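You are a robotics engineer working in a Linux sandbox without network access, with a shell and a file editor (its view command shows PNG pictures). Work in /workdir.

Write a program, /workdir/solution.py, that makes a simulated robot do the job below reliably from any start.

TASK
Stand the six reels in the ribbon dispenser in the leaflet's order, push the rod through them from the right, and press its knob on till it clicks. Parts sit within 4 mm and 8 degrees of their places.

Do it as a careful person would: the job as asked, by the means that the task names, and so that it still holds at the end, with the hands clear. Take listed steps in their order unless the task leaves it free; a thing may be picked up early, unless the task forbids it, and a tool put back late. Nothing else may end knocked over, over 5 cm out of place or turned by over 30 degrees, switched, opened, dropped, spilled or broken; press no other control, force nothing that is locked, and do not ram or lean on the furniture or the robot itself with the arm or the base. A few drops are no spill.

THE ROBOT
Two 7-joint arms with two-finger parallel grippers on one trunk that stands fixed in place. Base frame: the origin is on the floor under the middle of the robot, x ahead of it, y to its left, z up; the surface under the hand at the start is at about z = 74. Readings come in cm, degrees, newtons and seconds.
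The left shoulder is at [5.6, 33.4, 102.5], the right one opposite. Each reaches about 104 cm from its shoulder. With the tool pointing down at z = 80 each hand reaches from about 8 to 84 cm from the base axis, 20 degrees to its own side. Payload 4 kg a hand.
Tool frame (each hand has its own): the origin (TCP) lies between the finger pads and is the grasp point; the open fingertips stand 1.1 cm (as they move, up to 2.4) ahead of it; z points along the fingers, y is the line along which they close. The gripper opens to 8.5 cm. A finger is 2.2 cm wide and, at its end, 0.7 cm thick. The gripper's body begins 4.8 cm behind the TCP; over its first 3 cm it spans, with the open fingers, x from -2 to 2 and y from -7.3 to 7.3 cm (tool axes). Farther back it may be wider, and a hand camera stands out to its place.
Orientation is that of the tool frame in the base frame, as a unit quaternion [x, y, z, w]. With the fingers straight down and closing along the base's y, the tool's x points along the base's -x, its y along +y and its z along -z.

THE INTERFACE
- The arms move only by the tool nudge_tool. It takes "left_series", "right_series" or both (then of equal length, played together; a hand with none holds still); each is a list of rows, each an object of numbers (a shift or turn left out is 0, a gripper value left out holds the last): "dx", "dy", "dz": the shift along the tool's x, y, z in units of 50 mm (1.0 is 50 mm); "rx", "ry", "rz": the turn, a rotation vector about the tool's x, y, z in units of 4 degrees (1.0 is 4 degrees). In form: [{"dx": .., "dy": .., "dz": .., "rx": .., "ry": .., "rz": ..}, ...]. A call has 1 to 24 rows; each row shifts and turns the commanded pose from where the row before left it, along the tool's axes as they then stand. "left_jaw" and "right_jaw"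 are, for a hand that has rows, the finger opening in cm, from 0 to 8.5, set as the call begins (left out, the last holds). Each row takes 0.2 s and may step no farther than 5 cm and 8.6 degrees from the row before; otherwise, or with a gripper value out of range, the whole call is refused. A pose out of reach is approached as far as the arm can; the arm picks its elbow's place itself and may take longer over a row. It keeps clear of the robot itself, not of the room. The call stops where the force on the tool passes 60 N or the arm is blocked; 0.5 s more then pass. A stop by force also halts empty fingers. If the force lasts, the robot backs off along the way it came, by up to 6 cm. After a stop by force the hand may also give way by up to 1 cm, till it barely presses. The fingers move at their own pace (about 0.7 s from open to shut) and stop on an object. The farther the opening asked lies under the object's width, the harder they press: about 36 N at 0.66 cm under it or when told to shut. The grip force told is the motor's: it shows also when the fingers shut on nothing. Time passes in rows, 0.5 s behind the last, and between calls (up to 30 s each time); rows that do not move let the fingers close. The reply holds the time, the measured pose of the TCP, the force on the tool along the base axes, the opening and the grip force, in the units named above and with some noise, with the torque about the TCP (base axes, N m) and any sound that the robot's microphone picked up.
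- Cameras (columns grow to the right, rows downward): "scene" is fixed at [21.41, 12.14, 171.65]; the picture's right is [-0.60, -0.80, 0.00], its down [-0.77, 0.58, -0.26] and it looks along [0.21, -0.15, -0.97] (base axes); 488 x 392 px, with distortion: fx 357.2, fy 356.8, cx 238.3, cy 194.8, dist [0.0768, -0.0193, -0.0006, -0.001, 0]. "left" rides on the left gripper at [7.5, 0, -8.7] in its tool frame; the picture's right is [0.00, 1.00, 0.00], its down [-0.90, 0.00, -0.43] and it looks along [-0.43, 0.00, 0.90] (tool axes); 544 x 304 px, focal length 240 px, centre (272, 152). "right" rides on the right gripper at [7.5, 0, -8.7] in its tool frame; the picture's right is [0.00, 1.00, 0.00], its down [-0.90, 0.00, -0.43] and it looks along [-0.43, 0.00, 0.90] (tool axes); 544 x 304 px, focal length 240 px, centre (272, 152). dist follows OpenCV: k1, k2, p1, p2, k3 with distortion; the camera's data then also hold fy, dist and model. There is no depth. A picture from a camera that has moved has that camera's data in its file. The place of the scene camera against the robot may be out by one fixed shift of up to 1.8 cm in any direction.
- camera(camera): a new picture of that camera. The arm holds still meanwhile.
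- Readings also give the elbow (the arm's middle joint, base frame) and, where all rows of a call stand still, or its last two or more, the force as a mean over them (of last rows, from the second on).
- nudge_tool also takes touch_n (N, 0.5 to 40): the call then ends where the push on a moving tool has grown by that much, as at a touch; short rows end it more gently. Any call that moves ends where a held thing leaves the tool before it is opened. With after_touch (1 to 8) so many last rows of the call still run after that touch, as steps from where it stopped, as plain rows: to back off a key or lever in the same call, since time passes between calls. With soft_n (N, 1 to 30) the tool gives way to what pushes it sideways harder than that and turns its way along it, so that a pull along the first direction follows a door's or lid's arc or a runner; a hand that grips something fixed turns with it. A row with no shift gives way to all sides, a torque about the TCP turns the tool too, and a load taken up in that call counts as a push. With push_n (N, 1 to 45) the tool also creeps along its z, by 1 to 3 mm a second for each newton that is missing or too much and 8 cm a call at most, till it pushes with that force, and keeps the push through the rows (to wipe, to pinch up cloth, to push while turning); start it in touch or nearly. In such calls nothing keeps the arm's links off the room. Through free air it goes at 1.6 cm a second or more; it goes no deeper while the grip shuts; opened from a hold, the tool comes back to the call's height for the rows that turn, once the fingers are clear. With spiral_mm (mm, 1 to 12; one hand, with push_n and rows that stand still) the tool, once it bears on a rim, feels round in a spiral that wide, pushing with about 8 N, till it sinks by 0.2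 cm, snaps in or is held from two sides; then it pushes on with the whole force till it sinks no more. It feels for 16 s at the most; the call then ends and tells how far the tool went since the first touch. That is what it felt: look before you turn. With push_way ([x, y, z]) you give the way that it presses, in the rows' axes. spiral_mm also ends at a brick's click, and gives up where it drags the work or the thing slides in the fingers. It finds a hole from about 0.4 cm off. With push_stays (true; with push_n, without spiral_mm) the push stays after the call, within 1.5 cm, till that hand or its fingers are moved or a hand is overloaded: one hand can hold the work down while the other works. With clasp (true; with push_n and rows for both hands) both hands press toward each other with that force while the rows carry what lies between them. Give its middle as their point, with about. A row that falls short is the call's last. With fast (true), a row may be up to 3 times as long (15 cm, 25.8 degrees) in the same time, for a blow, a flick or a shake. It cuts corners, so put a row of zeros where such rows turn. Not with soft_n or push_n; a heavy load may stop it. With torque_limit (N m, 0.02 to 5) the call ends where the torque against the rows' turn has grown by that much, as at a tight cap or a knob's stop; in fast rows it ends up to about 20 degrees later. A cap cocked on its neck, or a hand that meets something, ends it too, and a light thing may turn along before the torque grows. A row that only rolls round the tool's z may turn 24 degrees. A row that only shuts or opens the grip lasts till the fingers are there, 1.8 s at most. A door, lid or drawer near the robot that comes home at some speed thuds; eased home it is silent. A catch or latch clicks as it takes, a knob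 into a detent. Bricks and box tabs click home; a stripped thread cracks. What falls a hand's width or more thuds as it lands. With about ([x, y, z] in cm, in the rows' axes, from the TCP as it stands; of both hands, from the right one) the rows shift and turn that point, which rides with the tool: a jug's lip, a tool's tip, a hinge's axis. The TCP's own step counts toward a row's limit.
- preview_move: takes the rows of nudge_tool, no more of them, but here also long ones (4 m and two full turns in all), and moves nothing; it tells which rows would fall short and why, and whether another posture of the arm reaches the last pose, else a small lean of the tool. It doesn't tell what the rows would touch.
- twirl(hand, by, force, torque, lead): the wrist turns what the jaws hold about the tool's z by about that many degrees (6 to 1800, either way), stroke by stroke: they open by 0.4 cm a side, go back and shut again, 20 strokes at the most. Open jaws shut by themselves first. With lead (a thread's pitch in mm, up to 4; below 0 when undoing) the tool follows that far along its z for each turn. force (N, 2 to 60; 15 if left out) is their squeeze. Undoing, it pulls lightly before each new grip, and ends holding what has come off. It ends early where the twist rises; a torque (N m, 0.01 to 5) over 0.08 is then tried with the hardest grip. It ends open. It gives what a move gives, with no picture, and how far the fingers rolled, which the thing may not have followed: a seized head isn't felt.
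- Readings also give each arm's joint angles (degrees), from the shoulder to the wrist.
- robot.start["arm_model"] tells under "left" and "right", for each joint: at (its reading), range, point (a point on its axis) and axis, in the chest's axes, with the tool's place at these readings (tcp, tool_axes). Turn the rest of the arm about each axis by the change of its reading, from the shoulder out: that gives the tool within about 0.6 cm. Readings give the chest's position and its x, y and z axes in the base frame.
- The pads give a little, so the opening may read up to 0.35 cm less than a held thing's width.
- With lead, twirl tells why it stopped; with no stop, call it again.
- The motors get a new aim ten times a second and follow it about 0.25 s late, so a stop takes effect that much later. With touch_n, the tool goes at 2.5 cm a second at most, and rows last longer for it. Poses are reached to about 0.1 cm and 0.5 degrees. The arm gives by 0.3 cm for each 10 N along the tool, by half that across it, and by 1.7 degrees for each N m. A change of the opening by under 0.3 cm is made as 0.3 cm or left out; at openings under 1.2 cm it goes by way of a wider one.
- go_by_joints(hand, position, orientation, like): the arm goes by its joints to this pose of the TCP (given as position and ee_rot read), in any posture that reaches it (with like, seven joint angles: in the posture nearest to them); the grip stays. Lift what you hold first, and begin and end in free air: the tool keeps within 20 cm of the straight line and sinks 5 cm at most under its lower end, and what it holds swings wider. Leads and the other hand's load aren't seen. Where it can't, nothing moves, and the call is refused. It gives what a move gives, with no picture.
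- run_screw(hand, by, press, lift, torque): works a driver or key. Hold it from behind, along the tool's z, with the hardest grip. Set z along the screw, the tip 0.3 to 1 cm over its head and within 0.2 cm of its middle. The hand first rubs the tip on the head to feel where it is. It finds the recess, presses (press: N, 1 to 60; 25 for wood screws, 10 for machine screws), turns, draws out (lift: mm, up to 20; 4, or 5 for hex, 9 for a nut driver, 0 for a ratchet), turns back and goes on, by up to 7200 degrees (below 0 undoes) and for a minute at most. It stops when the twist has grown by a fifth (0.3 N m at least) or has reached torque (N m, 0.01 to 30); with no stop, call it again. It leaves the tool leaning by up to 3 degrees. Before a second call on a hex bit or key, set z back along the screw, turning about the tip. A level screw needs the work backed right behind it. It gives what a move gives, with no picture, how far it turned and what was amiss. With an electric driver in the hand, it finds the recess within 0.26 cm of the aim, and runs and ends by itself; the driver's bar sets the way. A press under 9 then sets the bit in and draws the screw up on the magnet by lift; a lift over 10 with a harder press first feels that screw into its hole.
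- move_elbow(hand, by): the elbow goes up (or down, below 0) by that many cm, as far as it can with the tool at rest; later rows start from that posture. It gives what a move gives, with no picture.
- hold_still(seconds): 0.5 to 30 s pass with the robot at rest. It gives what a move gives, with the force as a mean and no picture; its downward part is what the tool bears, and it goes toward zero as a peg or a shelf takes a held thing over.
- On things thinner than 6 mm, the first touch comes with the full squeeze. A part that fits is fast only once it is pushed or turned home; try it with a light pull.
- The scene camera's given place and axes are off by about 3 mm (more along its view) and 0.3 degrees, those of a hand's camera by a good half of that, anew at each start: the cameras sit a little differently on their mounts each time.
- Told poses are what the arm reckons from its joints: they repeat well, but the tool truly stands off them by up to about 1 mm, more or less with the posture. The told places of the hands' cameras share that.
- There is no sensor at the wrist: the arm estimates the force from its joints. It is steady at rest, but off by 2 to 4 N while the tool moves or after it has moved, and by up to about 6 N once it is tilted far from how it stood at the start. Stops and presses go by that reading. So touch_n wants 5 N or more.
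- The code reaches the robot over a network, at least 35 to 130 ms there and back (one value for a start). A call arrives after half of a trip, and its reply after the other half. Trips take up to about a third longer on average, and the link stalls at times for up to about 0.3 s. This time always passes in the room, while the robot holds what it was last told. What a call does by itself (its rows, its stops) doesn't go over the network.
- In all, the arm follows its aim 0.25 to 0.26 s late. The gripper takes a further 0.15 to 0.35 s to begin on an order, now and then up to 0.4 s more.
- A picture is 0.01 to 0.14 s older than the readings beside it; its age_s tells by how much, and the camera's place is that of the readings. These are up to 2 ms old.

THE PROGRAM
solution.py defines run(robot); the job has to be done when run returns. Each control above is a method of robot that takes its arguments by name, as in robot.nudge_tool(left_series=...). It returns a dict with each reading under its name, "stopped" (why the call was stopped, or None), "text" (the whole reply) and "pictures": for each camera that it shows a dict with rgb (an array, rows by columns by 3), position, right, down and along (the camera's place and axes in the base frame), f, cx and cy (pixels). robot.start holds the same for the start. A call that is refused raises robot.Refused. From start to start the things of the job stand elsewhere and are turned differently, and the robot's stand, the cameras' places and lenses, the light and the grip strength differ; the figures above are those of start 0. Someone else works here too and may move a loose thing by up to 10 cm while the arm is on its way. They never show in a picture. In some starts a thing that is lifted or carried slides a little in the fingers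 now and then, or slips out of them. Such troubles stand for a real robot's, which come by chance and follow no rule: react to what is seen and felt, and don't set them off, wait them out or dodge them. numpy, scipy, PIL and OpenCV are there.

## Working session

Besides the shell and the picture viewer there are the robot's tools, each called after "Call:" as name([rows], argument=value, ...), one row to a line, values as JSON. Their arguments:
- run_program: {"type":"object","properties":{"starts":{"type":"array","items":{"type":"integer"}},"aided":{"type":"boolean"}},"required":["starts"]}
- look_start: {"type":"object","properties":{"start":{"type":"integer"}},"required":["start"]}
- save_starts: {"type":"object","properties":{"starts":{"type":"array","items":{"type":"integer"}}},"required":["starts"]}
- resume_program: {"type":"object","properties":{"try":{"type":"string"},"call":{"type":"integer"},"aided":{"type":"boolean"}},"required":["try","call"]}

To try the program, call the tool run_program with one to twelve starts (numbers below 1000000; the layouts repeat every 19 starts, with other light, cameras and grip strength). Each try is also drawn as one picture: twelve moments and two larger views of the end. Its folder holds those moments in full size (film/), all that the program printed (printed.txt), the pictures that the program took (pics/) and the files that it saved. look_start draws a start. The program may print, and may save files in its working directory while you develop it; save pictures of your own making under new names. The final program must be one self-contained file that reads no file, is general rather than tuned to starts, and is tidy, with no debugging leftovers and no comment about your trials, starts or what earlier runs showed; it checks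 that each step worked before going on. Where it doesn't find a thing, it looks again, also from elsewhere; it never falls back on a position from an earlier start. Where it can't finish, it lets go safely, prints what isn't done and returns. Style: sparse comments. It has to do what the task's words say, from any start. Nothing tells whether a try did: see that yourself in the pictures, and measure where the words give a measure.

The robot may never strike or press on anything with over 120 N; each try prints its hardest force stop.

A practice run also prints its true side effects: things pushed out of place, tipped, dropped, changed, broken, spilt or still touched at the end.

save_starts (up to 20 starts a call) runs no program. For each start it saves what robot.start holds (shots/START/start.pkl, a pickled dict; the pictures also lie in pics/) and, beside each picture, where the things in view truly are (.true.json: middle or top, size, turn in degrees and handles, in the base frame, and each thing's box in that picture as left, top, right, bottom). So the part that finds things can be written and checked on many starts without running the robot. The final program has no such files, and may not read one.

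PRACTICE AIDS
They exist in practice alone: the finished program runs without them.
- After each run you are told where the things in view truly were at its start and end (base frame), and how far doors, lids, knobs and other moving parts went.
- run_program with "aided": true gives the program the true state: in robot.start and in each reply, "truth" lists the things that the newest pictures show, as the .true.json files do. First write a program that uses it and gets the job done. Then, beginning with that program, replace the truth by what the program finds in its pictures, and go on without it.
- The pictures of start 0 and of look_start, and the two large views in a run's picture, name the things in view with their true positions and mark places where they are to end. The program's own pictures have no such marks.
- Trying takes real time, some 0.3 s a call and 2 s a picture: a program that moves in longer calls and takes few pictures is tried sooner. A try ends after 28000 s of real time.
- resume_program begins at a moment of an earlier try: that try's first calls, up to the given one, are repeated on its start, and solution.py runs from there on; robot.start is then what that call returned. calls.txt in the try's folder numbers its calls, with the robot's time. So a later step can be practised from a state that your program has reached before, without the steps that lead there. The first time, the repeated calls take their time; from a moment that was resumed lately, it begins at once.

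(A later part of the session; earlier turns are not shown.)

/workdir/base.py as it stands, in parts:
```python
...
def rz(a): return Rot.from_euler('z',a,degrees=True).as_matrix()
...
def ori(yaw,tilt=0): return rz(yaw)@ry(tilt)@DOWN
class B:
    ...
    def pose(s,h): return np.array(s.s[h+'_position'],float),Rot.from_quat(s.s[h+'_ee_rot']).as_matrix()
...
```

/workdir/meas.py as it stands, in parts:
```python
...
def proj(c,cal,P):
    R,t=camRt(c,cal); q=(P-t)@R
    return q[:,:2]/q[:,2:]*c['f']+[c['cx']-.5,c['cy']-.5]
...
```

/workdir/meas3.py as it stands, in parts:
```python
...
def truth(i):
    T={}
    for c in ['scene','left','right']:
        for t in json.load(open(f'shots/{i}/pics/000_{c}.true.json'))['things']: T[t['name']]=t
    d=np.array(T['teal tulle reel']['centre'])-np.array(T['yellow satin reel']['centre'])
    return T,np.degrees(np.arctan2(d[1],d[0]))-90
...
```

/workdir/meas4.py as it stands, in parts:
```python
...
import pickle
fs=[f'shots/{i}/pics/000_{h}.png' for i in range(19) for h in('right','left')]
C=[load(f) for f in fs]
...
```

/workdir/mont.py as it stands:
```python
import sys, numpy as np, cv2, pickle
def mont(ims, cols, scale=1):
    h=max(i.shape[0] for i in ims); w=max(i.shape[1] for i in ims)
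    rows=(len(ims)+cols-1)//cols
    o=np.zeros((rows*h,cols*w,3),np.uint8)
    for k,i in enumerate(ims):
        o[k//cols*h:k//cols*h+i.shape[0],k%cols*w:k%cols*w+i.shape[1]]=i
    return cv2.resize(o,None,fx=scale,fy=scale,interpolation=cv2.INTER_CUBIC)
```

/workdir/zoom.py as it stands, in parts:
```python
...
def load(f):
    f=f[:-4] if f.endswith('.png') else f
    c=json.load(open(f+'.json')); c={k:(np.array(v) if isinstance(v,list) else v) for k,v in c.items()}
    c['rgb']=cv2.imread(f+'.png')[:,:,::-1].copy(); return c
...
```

Call:
run_program(starts=[0], aided=true)

```text
start 0: the program ran to its end; ended at 171 s after 123 calls; force stops 0; side effects: reel rod is still touched; picture: runs/004_start0/film.png
truly, at the start (base frame, cm): ribbon dispenser middle [55.4, -5.5, 77.3], turned -90.0 degrees; white tulle reel middle [37.1, -28.8, 77.3], turned 0.0 degrees; teal tulle reel middle [37.1, 16.0, 77.3], turned 0.0 degrees; yellow satin reel middle [37.1, -34.0, 77.3], turned 0.0 degrees; pink lace reel middle [37.1, 5.6, 77.3], turned 0.0 degrees; brown velvet reel middle [37.1, -23.6, 77.3], turned 0.0 degrees; purple satin reel middle [37.1, 10.8, 77.3], turned 0.0 degrees; dispenser rod middle [44.9, -13.4, 76.6], turned -180.0 degrees; rod knob middle [44.8, 11.0, 76.2], turned 160.0 degrees; reel project board middle [46.4, -9.0, 75.3], turned -90.0 degrees; dispenser leaflet middle [80.2, -8.1, 87.3], turned -92.0 degrees
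truly, at the end (base frame, cm): ribbon dispenser middle [55.4, -5.5, 77.3], turned -90.0 degrees; white tulle reel middle [55.5, 3.0, 78.5], turned 0.0 degrees; teal tulle reel middle [55.6, -0.5, 78.4], turned 0.0 degrees; yellow satin reel middle [55.6, -3.9, 78.5], turned 0.0 degrees; pink lace reel middle [55.5, -7.3, 78.5], turned 0.0 degrees; brown velvet reel middle [55.6, -10.6, 78.5], turned 0.0 degrees; purple satin reel middle [55.6, -14.1, 78.5], turned 0.0 degrees; dispenser rod middle [55.4, -32.1, 78.5], turned 179.0 degrees; reel project board middle [46.4, -9.0, 75.3], turned -90.0 degrees; dispenser leaflet middle [80.2, -8.1, 87.3], turned -92.0 degrees
.88, 119.2] []
purple {'name': 'purple satin reel', 'centre': [55.6, -14.1, 78.5], 'size': [5.4, 5.4, 2.0], 'yaw': 0.0, 'tilt': 90, 'foot_top_z': [75.4, 81.5]} -13.75
left at [44.95 30.05 99.87] err [-0.05  0.05 -0.13] rot [-0.23  0.23  0.23] F [-1.5, 1.4, -0.7] open 8.53 0.0 j7 143.4 el [20.88, 48.69, 138.61] []
right at [57.32 -5.52 88.52] err [-0.03 -0.02  0.06] rot [-0.07  0.04  0.25] F [0.0, 1.4, 1.3] open 8.48 0.0 j7 145.0 el [42.7, -23.82, 121.01] []
right at [ 44.81 -25.89  91.51] err [-0.09  0.01 -0.09] rot [ 0.15 -0.07 -0.43] F [-1.7, -1.2, -0.3] open 8.48 0.0 j7 -50.8 el [23.2, -30.29, 140.79] []
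right at [ 44.95 -26.23  81.42] err [0.05 0.05 0.  ] rot [-0.17 -0.25  0.36] F [-2.1, -0.2, 2.1] open 3.56 0.1 j7 -35.3 el [30.8, -31.1, 136.41] []
right at [ 44.88 -26.28  77.42] err [-0.02  0.    0.  ] rot [0.16 0.16 0.04] F [-1.6, -0.4, 0.1] open 3.56 0.1 j7 -28.8 el [34.1, -31.5, 133.79] []
right at [ 44.88 -26.28  77.43] err None rot None F [-1.4, -0.4, 0.2] open 1.76 36.3 j7 -28.8 el [34.1, -31.5, 133.79] []
right at [ 44.85 -26.31  80.46] err [-0.05 -0.03  0.04] rot [-0.01  0.02 -0.08] F [-0.7, -0.4, -0.8] open 1.76 35.7 j7 -33.6 el [31.71, -31.02, 135.81] []
{'name': 'dispenser rod', 'centre': [44.9, -13.4, 79.6], 'size': [2.0, 2.0, 28.0], 'yaw': 179.0, 'tilt': 90, 'foot_top_z': [78.3, 80.8]}
right at [ 44.84 -26.32  80.42] err None rot None F [-0.8, -0.5, -0.9] open 1.76 36.4 j7 -33.6 el [31.69, -31.01, 135.69] []
   torque [0.01, -0.2, -0.12]
{'name': 'dispenser rod', 'centre': [44.9, -13.4, 79.5], 'size': [2.0, 2.0, 28.0], 'yaw': 179.0, 'tilt': 90, 'foot_top_z': [78.2, 80.8]}
right at [ 45.01 -44.67  80.43] err [ 0.11  0.03 -0.07] rot [ 0.08  0.11 -0.14] F [-0.2, -0.5, -0.7] open 1.76 35.6 j7 -22.6 el [33.99, -41.19, 132.81] []
right at [ 55.44 -44.99  79.42] err [0.04 0.09 0.1 ] rot [-0.09 -0.01  0.41] F [-0.6, 0.3, -0.7] open 1.76 35.9 j7 -33.6 el [38.69, -40.8, 127.68] []
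{'name': 'dispenser rod', 'centre': [55.4, -32.1, 78.5], 'size': [2.0, 2.0, 28.0], 'yaw': 179.0, 'tilt': 90, 'foot_top_z': [77.2, 79.8]}
left at [ 54.71 -14.57  89.  ] err [-1.21  4.93  1.3 ] rot [ 0.   -1.51  0.  ] F [0.5, 0.5, 0.9] open 8.53 0.0 j7 135.1 el [37.31, 6.9, 112.89] []
left at [ 52.55 -19.44  85.29] err [-0.03  0.06 -0.01] rot [ 0.02  0.08 -0.11] F [0.8, 1.0, 0.6] open 8.53 0.0 j7 99.0 el [34.42, 9.8, 123.11] []
left at [ 55.33 -15.81  85.71] err [-0.07 -0.05 -0.13] rot [0.24 0.08 0.16] F [-1.3, -0.7, -1.3] open 8.53 0.0 j7 35.0 el [37.79, 10.11, 117.91] []
```

```bash
cd /workdir; grep -E "^(white|teal|yellow|pink|brown|purple)|STOP" runs/004_start0/printed.txt; sed -n 3,12p runs/004_start0/printed.txt; python3 -c "
from mont import *
import glob
fs=sorted(glob.glob('runs/004_start0/pics/*.png'))[3:]
print([f[-13:] for f in fs[25:]])
ims=[cv2.imread(f) for f in fs]
cv2.imwrite('pics/m1.png',mont(ims[0:3]+ims[8:10]+ims[28:31]+ims[31:32],3,1))
cv2.imwrite('pics/m2.png',mont(ims[32:41],3,1.1))
"
```

```text
white {'name': 'white tulle reel', 'centre': [55.5, 3.0, 78.5], 'size': [5.4, 5.4, 2.0], 'yaw': 1.0, 'tilt': 90, 'foot_top_z': [75.5, 81.5]} 2.75
teal {'name': 'teal tulle reel', 'centre': [55.6, -0.6, 78.4], 'size': [5.4, 5.4, 2.0], 'yaw': 0.0, 'tilt': 90, 'foot_top_z': [75.3, 81.6]} -0.5500000000000007
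yellow {'name': 'yellow satin reel', 'centre': [55.6, -3.9, 78.5], 'size': [5.4, 5.4, 2.0], 'yaw': 0.0, 'tilt': 90, 'foot_top_z': [75.4, 81.5]} -3.85
pink {'name': 'pink lace reel', 'centre': [55.5, -7.3, 78.5], 'size': [5.4, 5.4, 2.0], 'yaw': 0.0, 'tilt': 90, 'foot_top_z': [75.6, 81.4]} -7.15
brown {'name': 'brown velvet reel', 'centre': [55.6, -10.6, 78.5], 'size': [5.4, 5.4, 2.0], 'yaw': 0.0, 'tilt': 90, 'foot_top_z': [75.4, 81.5]} -10.45
purple {'name': 'purple satin reel', 'centre': [55.6, -14.1, 78.5], 'size': [5.4, 5.4, 2.0], 'yaw': 0.0, 'tilt': 90, 'foot_top_z': [75.4, 81.5]} -13.75
right at [ 39.11 -28.75  88.08] err [0.01 0.05 0.08] rot [ 0.23 -0.11  0.11] F [-2.3, -0.5, 0.2] open 8.53 0.1 j7 153.2 el [19.9, -39.3, 141.7] []
right at [ 37.1  -28.77  84.05] err [0.   0.03 0.05] rot [-0.23  0.23  0.  ] F [-1.5, -0.4, 0.7] open 3.96 0.1 j7 147.1 el [22.51, -38.99, 140.7] []
right at [ 37.1  -28.82  80.71] err [ 0.   -0.02 -0.09] rot [0.34 0.   0.  ] F [-0.1, -0.7, 0.2] open 3.96 0.0 j7 142.5 el [25.6, -38.59, 139.28] []
right at [ 37.07 -28.83  80.72] err None rot None F [0.2, -0.5, -0.6] open 2.0 35.9 j7 142.5 el [25.6, -38.59, 139.28] []
right at [ 37.04 -28.79  88.06] err [-0.06  0.01  0.06] rot [0.23 0.   0.  ] F [-2.7, -1.0, 0.1] open 2.0 35.8 j7 152.6 el [18.48, -39.31, 142.2] []
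right at [55.57  2.67 88.28] err [ 0.17 -0.08 -0.22] rot [-0.57 -0.23 -0.11] F [-1.6, -0.5, -0.4] open 2.0 35.1 j7 129.1 el [36.89, -20.69, 128.29] []
right at [55.39  2.9  83.06] err [-0.01  0.15 -0.04] rot [0.34 0.   0.  ] F [-0.4, 0.3, -1.0] open 2.0 35.3 j7 127.8 el [38.2, -20.5, 126.5] []
right at [55.44  2.8  83.1 ] err None rot None F [-1.1, -0.4, 0.4] open 2.56 0.0 j7 127.9 el [38.26, -20.49, 126.5] []
right at [55.34  2.74 88.  ] err [-0.06 -0.01  0.  ] rot [0.   0.34 0.  ] F [-1.8, -0.3, 0.4] open 2.56 0.1 j7 129.1 el [36.99, -21.0, 128.19] []
right at [55.35  2.74 88.  ] err None rot None F [-1.8, -0.3, 0.5] open 8.53 0.0 j7 129.1 el [36.99, -21.0, 128.19] []
['/101_left.png', '/104_left.png', '/108_left.png', '/110_left.png', '/116_left.png', '120_right.png', '124_right.png', '126_right.png', '129_right.png', '131_right.png', '133_right.png', '136_right.png', '139_right.png', '/142_left.png', '/144_left.png', '/146_left.png', '147_scene.png']
```

View /workdir/pics/m1.png

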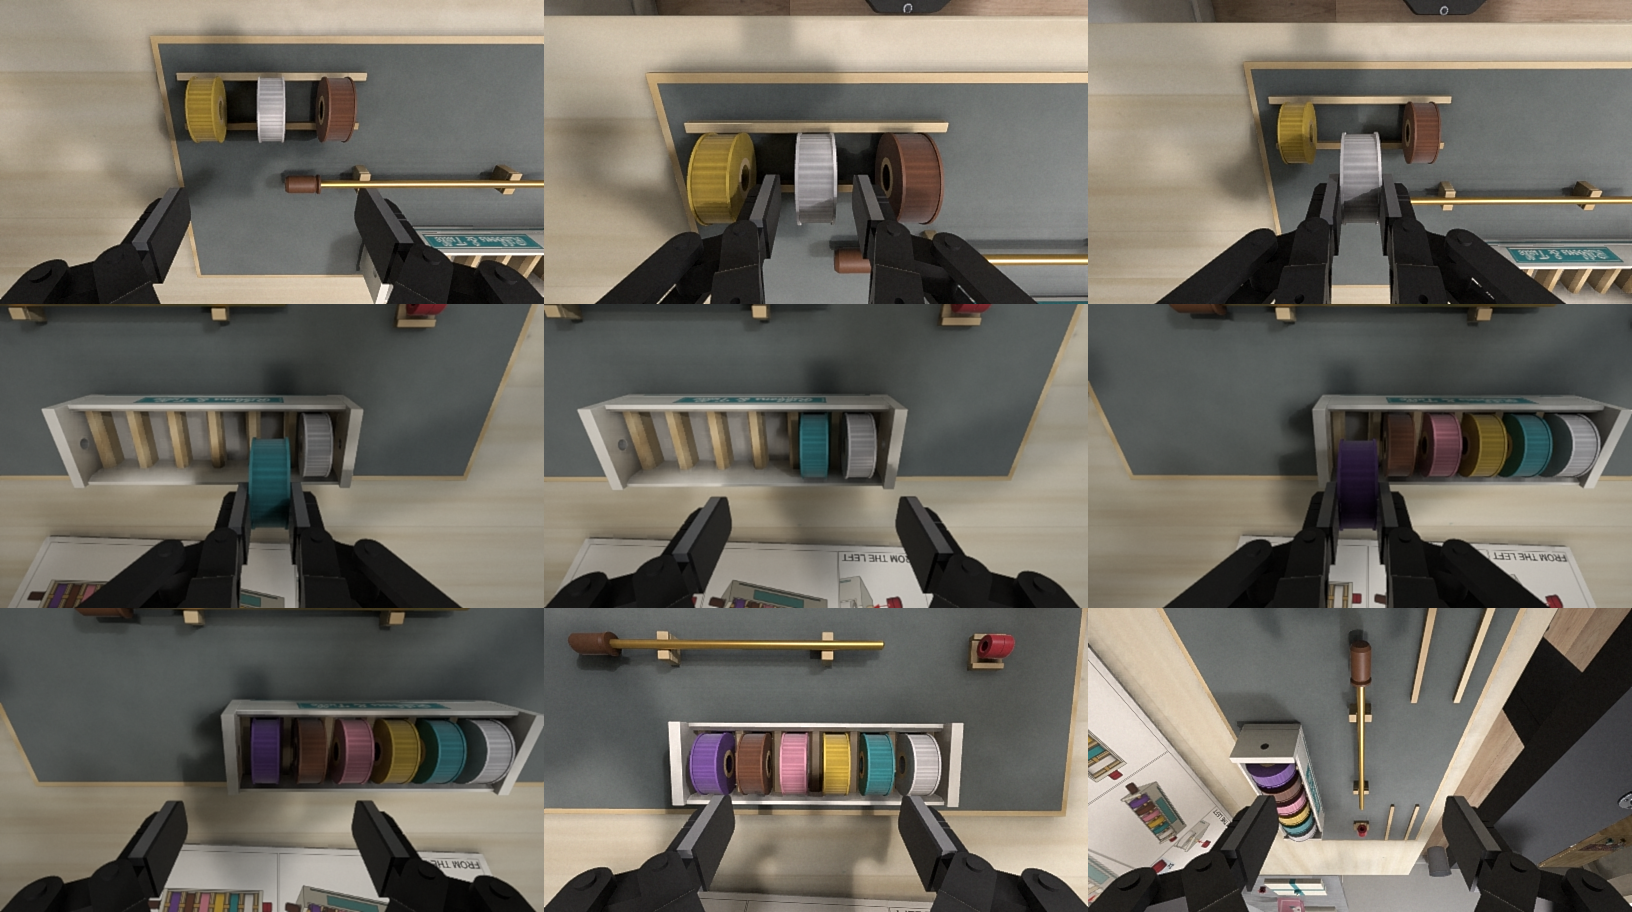

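View /workdir/pics/m2.png

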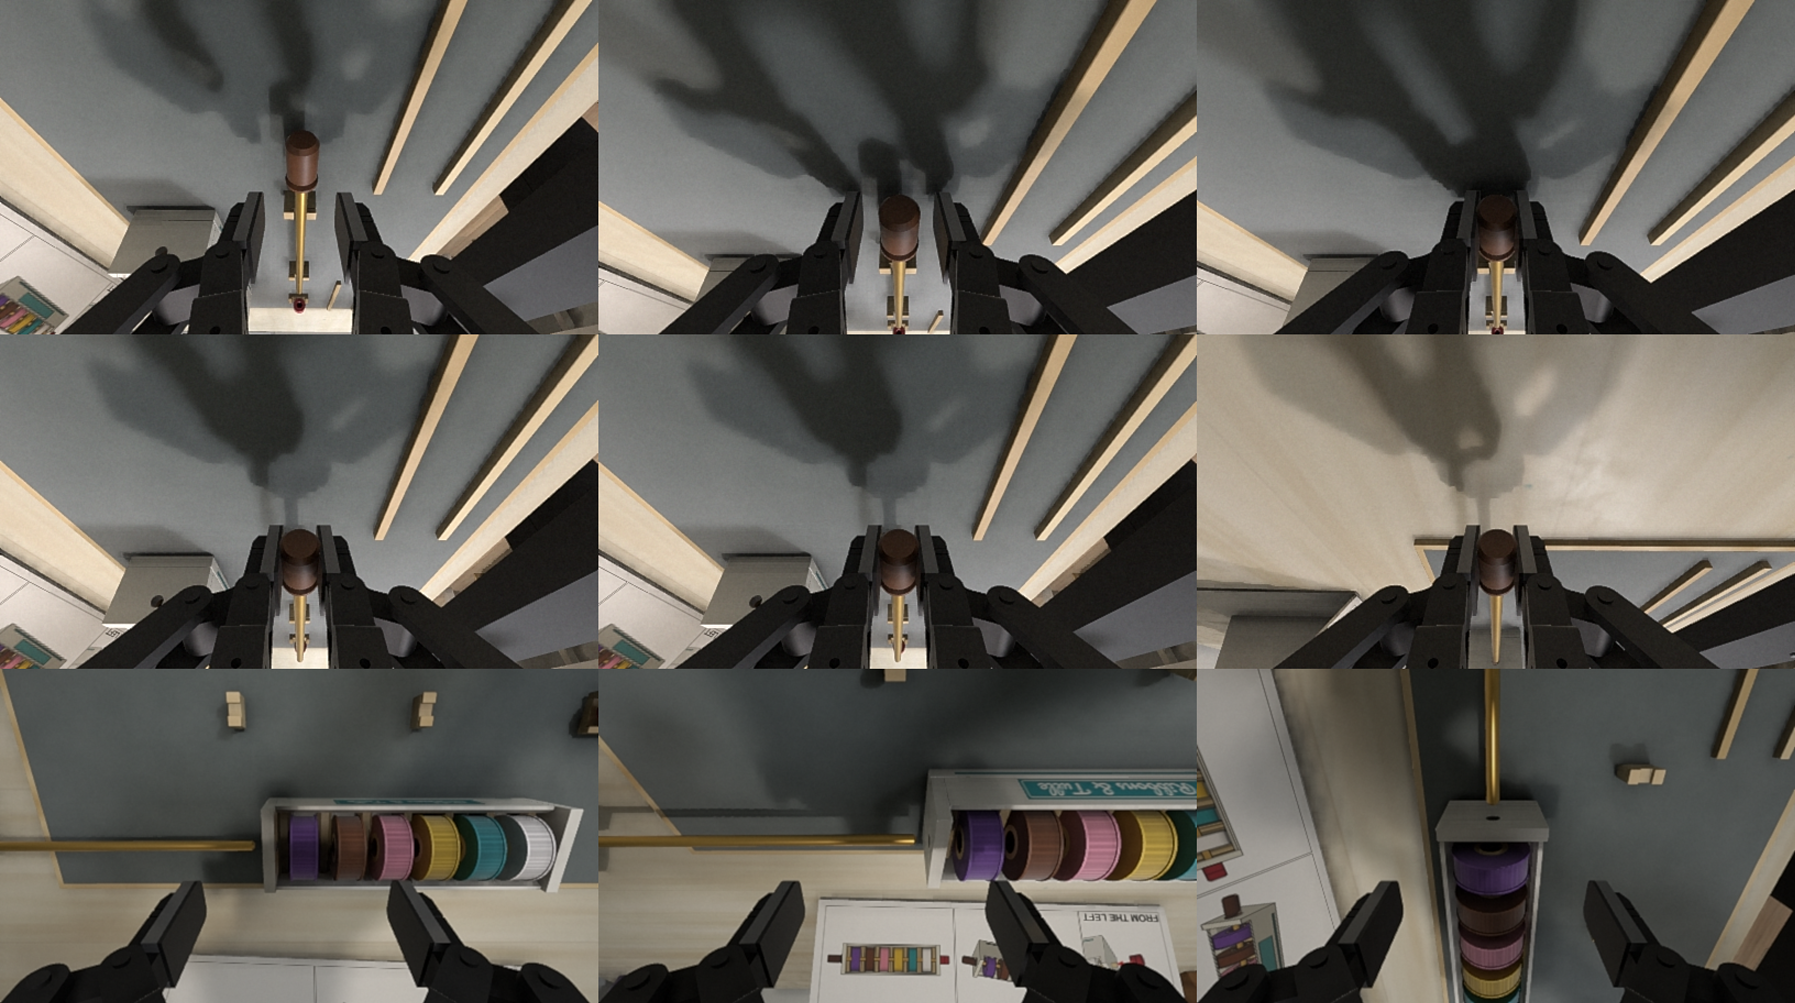

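```bash
cd /workdir; tail -12 runs/004_start0/calls.txt; cat base.py > solution.py; cat >> solution.py <<'E'
def run(robot):
    b=B(robot); T=b.T; h='right'
    np.set_printoptions(suppress=True,linewidth=160)
    R=ori(-270,-25); p0=np.array([55.4,-45.08,79.32])
    tip=R.T@np.array([0,26.9,-.82])
    def err(p):
        q,Q=b.pose(h); return (q-p).round(2),np.degrees(Rot.from_matrix(Q@R.T).as_rotvec()).round(2),(q+Q@tip-p-R@tip).round(2)
    def step(d,w,n=1,z=0):
        q,Q=b.pose(h); d=Q.T@d/5/n; w=Q.T@w/4/n
        b.s=robot.nudge_tool(right_series=[dict(zip(['dx','dy','dz','rx','ry','rz'],map(float,[*d,*w])))]*n+[{}]*z)
    print(err(p0))
    for gain,z in((1,0),(.5,0),(1,5),(.5,5)):
        step(np.array([0,-3,0]),np.zeros(3),3); step(np.array([0,3,0]),np.zeros(3),3,z)
        print('gain',gain,z,err(p0))
        for i in range(6):
            e=err(p0); step(-e[0]*gain,-e[1]*gain,1,z); print('   ',err(p0))
    for i in range(5):
        b.s=robot.hold_still(seconds=1); print('still',err(p0))
    p=p0.copy()
    for i in range(8):
        step(np.array([0,-.3,0]),np.zeros(3)); p[1]-=.3; print('back',err(p))
    for i in range(8):
        step(np.array([0,.3,0]),np.zeros(3)); p[1]+=.3; print('fwd',err(p))
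    print('translation only')
    for i in range(6):
        e=err(p0); step(-e[2]*.7,np.zeros(3),1,2); print('   ',err(p0))
E
```

```text
112 156.9 s hold_still
113 157.0 s camera
114 159.6 s nudge_tool
115 161.4 s nudge_tool
116 161.5 s camera
117 165.7 s nudge_tool
118 165.8 s camera
119 167.5 s nudge_tool
120 167.6 s camera
121 170.8 s nudge_tool
122 170.9 s camera
123 171.0 s camera
```

Call:
resume_program(try="004_start0", call=121, aided=true)

```text
start 0: the program ran to its end; ended at 242 s after 59 calls; force stops 0; side effects: reel rod is still touched; picture: runs/005_start0/film.png
truly, at the start (base frame, cm): ribbon dispenser middle [55.4, -5.5, 77.3], turned -90.0 degrees; white tulle reel middle [37.1, -28.8, 77.3], turned 0.0 degrees; teal tulle reel middle [37.1, 16.0, 77.3], turned 0.0 degrees; yellow satin reel middle [37.1, -34.0, 77.3], turned 0.0 degrees; pink lace reel middle [37.1, 5.6, 77.3], turned 0.0 degrees; brown velvet reel middle [37.1, -23.6, 77.3], turned 0.0 degrees; purple satin reel middle [37.1, 10.8, 77.3], turned 0.0 degrees; dispenser rod middle [44.9, -13.4, 76.6], turned -180.0 degrees; rod knob middle [44.8, 11.0, 76.2], turned 160.0 degrees; reel project board middle [46.4, -9.0, 75.3], turned -90.0 degrees; dispenser leaflet middle [80.2, -8.1, 87.3], turned -92.0 degrees
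truly, at the end (base frame, cm): ribbon dispenser middle [55.4, -5.5, 77.3], turned -90.0 degrees; white tulle reel middle [55.5, 3.0, 78.5], turned 0.0 degrees; teal tulle reel middle [55.6, -0.5, 78.4], turned 0.0 degrees; pink lace reel middle [55.5, -7.3, 78.5], turned 0.0 degrees; brown velvet reel middle [55.6, -10.6, 78.5], turned 0.0 degrees; purple satin reel middle [55.6, -14.1, 78.5], turned 0.0 degrees; dispenser rod middle [55.5, -32.2, 78.3], turned 178.0 degrees; rod knob middle [44.8, 11.0, 76.2], turned 160.0 degrees; reel project board middle [46.4, -9.0, 75.3], turned -90.0 degrees; dispenser leaflet middle [80.2, -8.1, 87.3], turned -92.0 degrees
still (array([-0.01, -0.04, -0.07]), array([ 0.08,  0.11, -0.14]), array([ 0.05, -0.04, -0.03]))
still (array([-0.01, -0.04, -0.07]), array([ 0.08,  0.11, -0.14]), array([ 0.05, -0.04, -0.03]))
still (array([-0.01, -0.04, -0.07]), array([ 0.08,  0.11, -0.14]), array([ 0.05, -0.04, -0.03]))
still (array([-0.01, -0.04, -0.07]), array([ 0.08,  0.11, -0.14]), array([ 0.05, -0.04, -0.03]))
back (array([ 0.02, -0.  , -0.04]), array([ 0.08,  0.11, -0.14]), array([ 0.08,  0.  , -0.  ]))
back (array([-0.04, -0.08,  0.01]), array([ 0.08,  0.11, -0.14]), array([ 0.02, -0.08,  0.05]))
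back (array([ 0.01, -0.07, -0.03]), array([ 0.08,  0.11, -0.14]), array([ 0.07, -0.07,  0.01]))
back (array([ 0.01, -0.02, -0.01]), array([ 0.08,  0.11, -0.14]), array([ 0.07, -0.02,  0.03]))
back (array([ 0.05, -0.05, -0.04]), array([ 0.08,  0.11, -0.14]), array([ 0.11, -0.05, -0.  ]))
back (array([-0.02, -0.03, -0.06]), array([ 0.08,  0.11, -0.14]), array([ 0.04, -0.03, -0.02]))
back (array([ 0.  , -0.07, -0.06]), array([ 0.08,  0.11, -0.14]), array([ 0.06, -0.07, -0.02]))
back (array([-0.04, -0.04, -0.01]), array([ 0.08,  0.11, -0.14]), array([ 0.02, -0.04,  0.03]))
fwd (array([ 0.  , -0.05,  0.02]), array([ 0.08, -0.04, -0.18]), array([ 0.08, -0.05,  0.06]))
fwd (array([ 0.03, -0.  , -0.01]), array([ 0.08, -0.04, -0.18]), array([0.11, 0.  , 0.03]))
fwd (array([-0.02, -0.02, -0.02]), array([ 0.08,  0.11, -0.14]), array([ 0.04, -0.02,  0.02]))
fwd (array([-0.03, -0.03,  0.03]), array([ 0.08,  0.11, -0.14]), array([ 0.03, -0.03,  0.07]))
fwd (array([ 0.  , -0.07, -0.05]), array([ 0.08,  0.11, -0.14]), array([ 0.06, -0.07, -0.01]))
fwd (array([ 0.01, -0.02, -0.04]), array([ 0.08, -0.04, -0.18]), array([ 0.09, -0.02, -0.  ]))
fwd (array([-0.02, -0.05, -0.03]), array([ 0.08,  0.11, -0.14]), array([ 0.04, -0.05,  0.01]))
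fwd (array([-0.02, -0.03,  0.01]), array([ 0.08,  0.11, -0.14]), array([ 0.04, -0.03,  0.05]))
translation only
    (array([ 0.  , -0.03, -0.12]), array([ 0.08,  0.11, -0.14]), array([ 0.06, -0.03, -0.08]))
    (array([-0.08,  0.01, -0.01]), array([ 0.08,  0.11, -0.14]), array([-0.02,  0.01,  0.03]))
    (array([-0.08,  0.01, -0.02]), array([ 0.08,  0.11, -0.14]), array([-0.02,  0.01,  0.02]))
    (array([-0.08,  0.01, -0.02]), array([ 0.08,  0.11, -0.14]), array([-0.02,  0.01,  0.02]))
    (array([-0.08,  0.01, -0.02]), array([ 0.08,  0.11, -0.14]), array([-0.02,  0.01,  0.02]))
    (array([-0.03, -0.01, -0.14]), array([ 0.08,  0.11, -0.14]), array([ 0.03, -0.01, -0.1 ]))
```

```bash
cd /workdir; head -32 runs/005_start0/printed.txt | sed 's/array//g'
```

```text
(([0.08, 0.05, 0.08]), ([-0.17, -0.09,  0.4 ]), ([-0.1 ,  0.05, -0.  ]))
gain 1 0 (([0.  , 0.08, 0.14]), ([-0.17, -0.09,  0.4 ]), ([-0.18,  0.08,  0.06]))
    (([-0.02, -0.09, -0.06]), ([-0.17, -0.11, -0.27]), ([ 0.11, -0.09, -0.14]))
    (([-0.02,  0.1 ,  0.05]), ([ 0.16, -0.39,  0.25]), ([-0.13,  0.1 ,  0.13]))
    (([ 0.02, -0.08, -0.06]), ([ 0.  ,  0.39, -0.25]), ([ 0.13, -0.08, -0.06]))
    (([ 0.04, -0.02,  0.04]), ([0.32, 0.09, 0.35]), ([-0.13, -0.02,  0.19]))
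    (([0.01, 0.  , 0.  ]), ([ 0.07, -0.34, -0.32]), ([0.17, 0.  , 0.03]))
    (([-0.01, -0.04,  0.05]), ([-0.07,  0.2 ,  0.21]), ([-0.11, -0.04,  0.02]))
gain 0.5 0 (([-0.02,  0.08, -0.04]), ([-0.35,  0.28,  0.23]), ([-0.13,  0.07, -0.2 ]))
    (([-0.02,  0.03, -0.02]), ([-0.17,  0.14,  0.11]), ([-0.08,  0.03, -0.1 ]))
    (([-0.02,  0.04, -0.03]), ([-0.19,  0.28,  0.23]), ([-0.13,  0.04, -0.12]))
    (([ 0.02, -0.08,  0.05]), ([ 0.16, -0.09, -0.35]), ([ 0.19, -0.08,  0.13]))
    (([-0.08,  0.02,  0.05]), ([ 0.16, -0.09, -0.35]), ([0.09, 0.02, 0.13]))
    (([-0.06,  0.01,  0.  ]), ([ 0.  , -0.19,  0.12]), ([-0.12,  0.01,  0.  ]))
    (([ 0.04, -0.08, -0.03]), ([ 0.  , -0.19,  0.12]), ([-0.02, -0.08, -0.03]))
gain 1 5 (([ 0.09, -0.03, -0.05]), ([ 0.  , -0.19,  0.12]), ([ 0.03, -0.03, -0.05]))
    (([0.  , 0.06, 0.04]), ([ 0.  , -0.19,  0.12]), ([-0.06,  0.06,  0.04]))
    (([-0.05, -0.02,  0.01]), ([-0.09,  0.54,  0.2 ]), ([-0.15, -0.02, -0.03]))
    (([-0.02, -0.01, -0.03]), ([-0.17, -0.11, -0.27]), ([ 0.11, -0.01, -0.11]))
    (([-0.02, -0.01, -0.02]), ([-0.09, -0.15, -0.45]), ([ 0.19, -0.01, -0.06]))
    (([-0.01,  0.01,  0.03]), ([0.07, 0.22, 0.13]), ([-0.07,  0.01,  0.06]))
    (([-0.01,  0.01,  0.03]), ([0.07, 0.22, 0.13]), ([-0.07,  0.01,  0.06]))
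gain 0.5 5 (([ 0.08, -0.04, -0.02]), ([ 0.16, -0.19,  0.12]), ([ 0.02, -0.04,  0.06]))
    (([ 0.02,  0.02, -0.02]), ([ 0.16, -0.19,  0.12]), ([-0.04,  0.02,  0.06]))
    (([ 0.02,  0.02, -0.03]), ([ 0.16, -0.19,  0.12]), ([-0.04,  0.02,  0.05]))
    (([0.  , 0.02, 0.04]), ([-0.27,  0.2 ,  0.21]), ([-0.1 ,  0.02, -0.09]))
    (([0.01, 0.03, 0.04]), ([-0.27,  0.2 ,  0.21]), ([-0.09,  0.03, -0.09]))
    (([0., 0., 0.]), ([ 0.  , -0.19,  0.12]), ([-0.06,  0.  ,  0.  ]))
    (([ 0.  , -0.04, -0.06]), ([ 0.08,  0.11, -0.14]), ([ 0.06, -0.04, -0.02]))
still (([-0.01, -0.04, -0.07]), ([ 0.08,  0.11, -0.14]), ([ 0.05, -0.04, -0.03]))
still (([-0.01, -0.04, -0.07]), ([ 0.08,  0.11, -0.14]), ([ 0.05, -0.04, -0.03]))
still (([-0.01, -0.04, -0.07]), ([ 0.08,  0.11, -0.14]), ([ 0.05, -0.04, -0.03]))
```

Call:
save_starts(starts=[19,20,21,22,23,24,25,26,27,28,29,30,31,32,33,34,35,36,37,38])

```text
shots/19: start.pkl, pics/000_scene.true.json, pics/000_right.true.json, pics/000_left.true.json
shots/20: start.pkl, pics/000_scene.true.json, pics/000_right.true.json, pics/000_left.true.json
shots/21: start.pkl, pics/000_scene.true.json, pics/000_right.true.json, pics/000_left.true.json
shots/22: start.pkl, pics/000_scene.true.json, pics/000_right.true.json, pics/000_left.true.json
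shots/23: start.pkl, pics/000_scene.true.json, pics/000_right.true.json, pics/000_left.true.json
shots/24: start.pkl, pics/000_scene.true.json, pics/000_right.true.json, pics/000_left.true.json
shots/25: start.pkl, pics/000_scene.true.json, pics/000_right.true.json, pics/000_left.true.json
shots/26: start.pkl, pics/000_scene.true.json, pics/000_right.true.json, pics/000_left.true.json
shots/27: start.pkl, pics/000_scene.true.json, pics/000_right.true.json, pics/000_left.true.json
shots/28: start.pkl, pics/000_scene.true.json, pics/000_right.true.json, pics/000_left.true.json
shots/29: start.pkl, pics/000_scene.true.json, pics/000_right.true.json, pics/000_left.true.json
shots/30: start.pkl, pics/000_scene.true.json, pics/000_right.true.json, pics/000_left.true.json
shots/31: start.pkl, pics/000_scene.true.json, pics/000_right.true.json, pics/000_left.true.json
shots/32: start.pkl, pics/000_scene.true.json, pics/000_right.true.json, pics/000_left.true.json
shots/33: start.pkl, pics/000_scene.true.json, pics/000_right.true.json, pics/000_left.true.json
shots/34: start.pkl, pics/000_scene.true.json, pics/000_right.true.json, pics/000_left.true.json
shots/35: start.pkl, pics/000_scene.true.json, pics/000_right.true.json, pics/000_left.true.json
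shots/36: start.pkl, pics/000_scene.true.json, pics/000_right.true.json, pics/000_left.true.json
shots/37: start.pkl, pics/000_scene.true.json, pics/000_right.true.json, pics/000_left.true.json
shots/38: start.pkl, pics/000_scene.true.json, pics/000_right.true.json, pics/000_left.true.json
```

```bash
cd /workdir; cat > colstat.py <<'E'
from meas3 import *
import pickle
def hull(c,C,ax,r,h):
    ax=np.array(ax,float); u=np.cross(ax,[0,0,1.]); u/=np.linalg.norm(u); v=np.cross(ax,u); a=np.arange(24)/24*2*np.pi
    P=np.vstack([C+s*h*ax+r*(np.cos(a)[:,None]*u+np.sin(a)[:,None]*v) for s in(1,-1)])
    m=np.zeros((304,544),np.uint8); uv=proj(c,np.zeros(6),P)
    if abs(uv).max()<2000: cv2.fillConvexPoly(m,cv2.convexHull(uv.round().astype(np.int32)),1)
    return (m>0)&(fm==0)
def patch(c,B,a,x0,x1,y0,y1,z):
    P=np.array([[x0,y0,0],[x1,y0,0],[x1,y1,0],[x0,y1,0]])@rz(a).T+[B[0],B[1],z]; m=np.zeros((304,544),np.uint8)
    cv2.fillConvexPoly(m,proj(c,np.zeros(6),P).round().astype(np.int32),1); return (m>0)&(fm==0)
S={}
for i in range(39):
    try: T,a=truth(i)
    except KeyError: continue
    B=T['reel project board']['centre']; ax=rz(a)[:,1]
    for h in('right','left'):
        c=load(f'shots/{i}/pics/000_{h}.png'); I=np.log(cv2.GaussianBlur(c['rgb'].astype(np.float32),(0,0),.8)+4)
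        F=np.stack([I[...,0]-I[...,1],I[...,2]-I[...,1],I.mean(2)],-1)
        m=patch(c,B,a,-14,14,-29,29,74.6)
        if m.sum()<8000: continue
        ref=np.median(F[m],0); S.setdefault('ref',[]).append(ref[None]); F=F-ref
        M={'mat':patch(c,B,a,-13,-4,-10,10,74.6)|patch(c,B,a,2,13,-28,-20,74.6),'table':patch(c,B,a,-13,14,32,45,74)|patch(c,B,a,-13,14,-45,-32,74)}
        for n,t in T.items():
            C=np.array(t['centre'])
            if n.endswith('reel'): M[n.split()[0]]=hull(c,C,ax,2.3,.6)
            if n=='rod knob': M['red']=hull(c,C,ax,.7,.7)
            if n=='dispenser rod': M['handle']=hull(c,C-ax*12.3,ax,.5,1.2); M['brass']=hull(c,C+ax*2,ax,.2,10)
        for k,m in M.items():
            if m.sum()>25: S.setdefault(k,[]).append(F[m][np.random.randint(m.sum(),size=60)])
im=np.full((900,1100,3),255,np.uint8)
col=dict(mat=(90,90,90),table=(150,200,220),white=(255,150,0),teal=(150,150,0),yellow=(0,220,255),pink=(200,150,255),brown=(30,70,130),purple=(180,0,120),red=(0,0,255),handle=(0,0,0),brass=(0,160,0))
np.set_printoptions(suppress=True,precision=2)
for k,v in S.items():
    med=np.array([np.median(x,0) for x in v]); A=np.vstack(v)
    print(k,len(v),'med',np.median(med,0),'sd of med',med.std(0),'5-95',np.percentile(A,5,0),np.percentile(A,95,0))
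    if k in col:
        for p in A: cv2.circle(im,(int(450+p[0]*380),int(330-p[1]*380)),1,col[k],-1)
for g in np.arange(-1.5,1.6,.5):
    cv2.line(im,(int(450+g*380),0),(int(450+g*380),900),(200,200,200)); cv2.line(im,(0,int(330-g*380)),(1100,int(330-g*380)),(200,200,200))
cv2.imwrite('pics/m1.png',im)
E
python3 colstat.py
```

```text
ref 78 med [-0.01 -0.06  4.59] sd of med [0.03 0.03 0.13] 5-95 [-0.07 -0.11  4.35] [ 0.04 -0.    4.82]
mat 70 med [-0.01  0.    0.03] sd of med [0.   0.01 0.11] 5-95 [-0.02 -0.01 -0.34] [0.01 0.02 0.19]
table 78 med [ 0.08 -0.07  0.67] sd of med [0.01 0.01 0.13] 5-95 [ 0.06 -0.1   0.3 ] [ 0.1  -0.04  0.84]
white 24 med [0.07 0.02 0.42] sd of med [0.01 0.01 0.13] 5-95 [ 0.05 -0.04 -0.05] [0.11 0.04 0.71]
teal 38 med [-0.54  0.05 -0.17] sd of med [0.06 0.02 0.27] 5-95 [-0.71 -0.11 -0.91] [0.07 0.09 0.2 ]
yellow 24 med [ 0.22 -0.76 -0.01] sd of med [0.01 0.02 0.15] 5-95 [ 0.19 -0.87 -0.48] [ 0.24 -0.42  0.29]
pink 42 med [0.42 0.12 0.1 ] sd of med [0.02 0.02 0.26] 5-95 [ 0.29 -0.1  -0.64] [0.48 0.16 0.55]
brown 25 med [ 0.39 -0.22 -0.38] sd of med [0.02 0.03 0.14] 5-95 [ 0.24 -0.29 -0.71] [ 0.45 -0.09 -0.08]
purple 41 med [ 0.35  0.52 -0.23] sd of med [0.04 0.03 0.24] 5-95 [ 0.21 -0.01 -0.9 ] [0.48 0.62 0.2 ]
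handle 36 med [ 0.39 -0.24 -0.4 ] sd of med [0.01 0.02 0.18] 5-95 [ 0.33 -0.32 -0.76] [ 0.44 -0.16 -0.07]
brass 65 med [ 0.22 -0.46 -0.05] sd of med [0.05 0.11 0.22] 5-95 [ 0.08 -0.59 -0.43] [ 0.27 -0.13  0.57]
red 68 med [ 1.01  0.13 -0.23] sd of med [0.08 0.02 0.14] 5-95 [ 0.61 -0.09 -0.91] [1.18 0.18 0.26]
```

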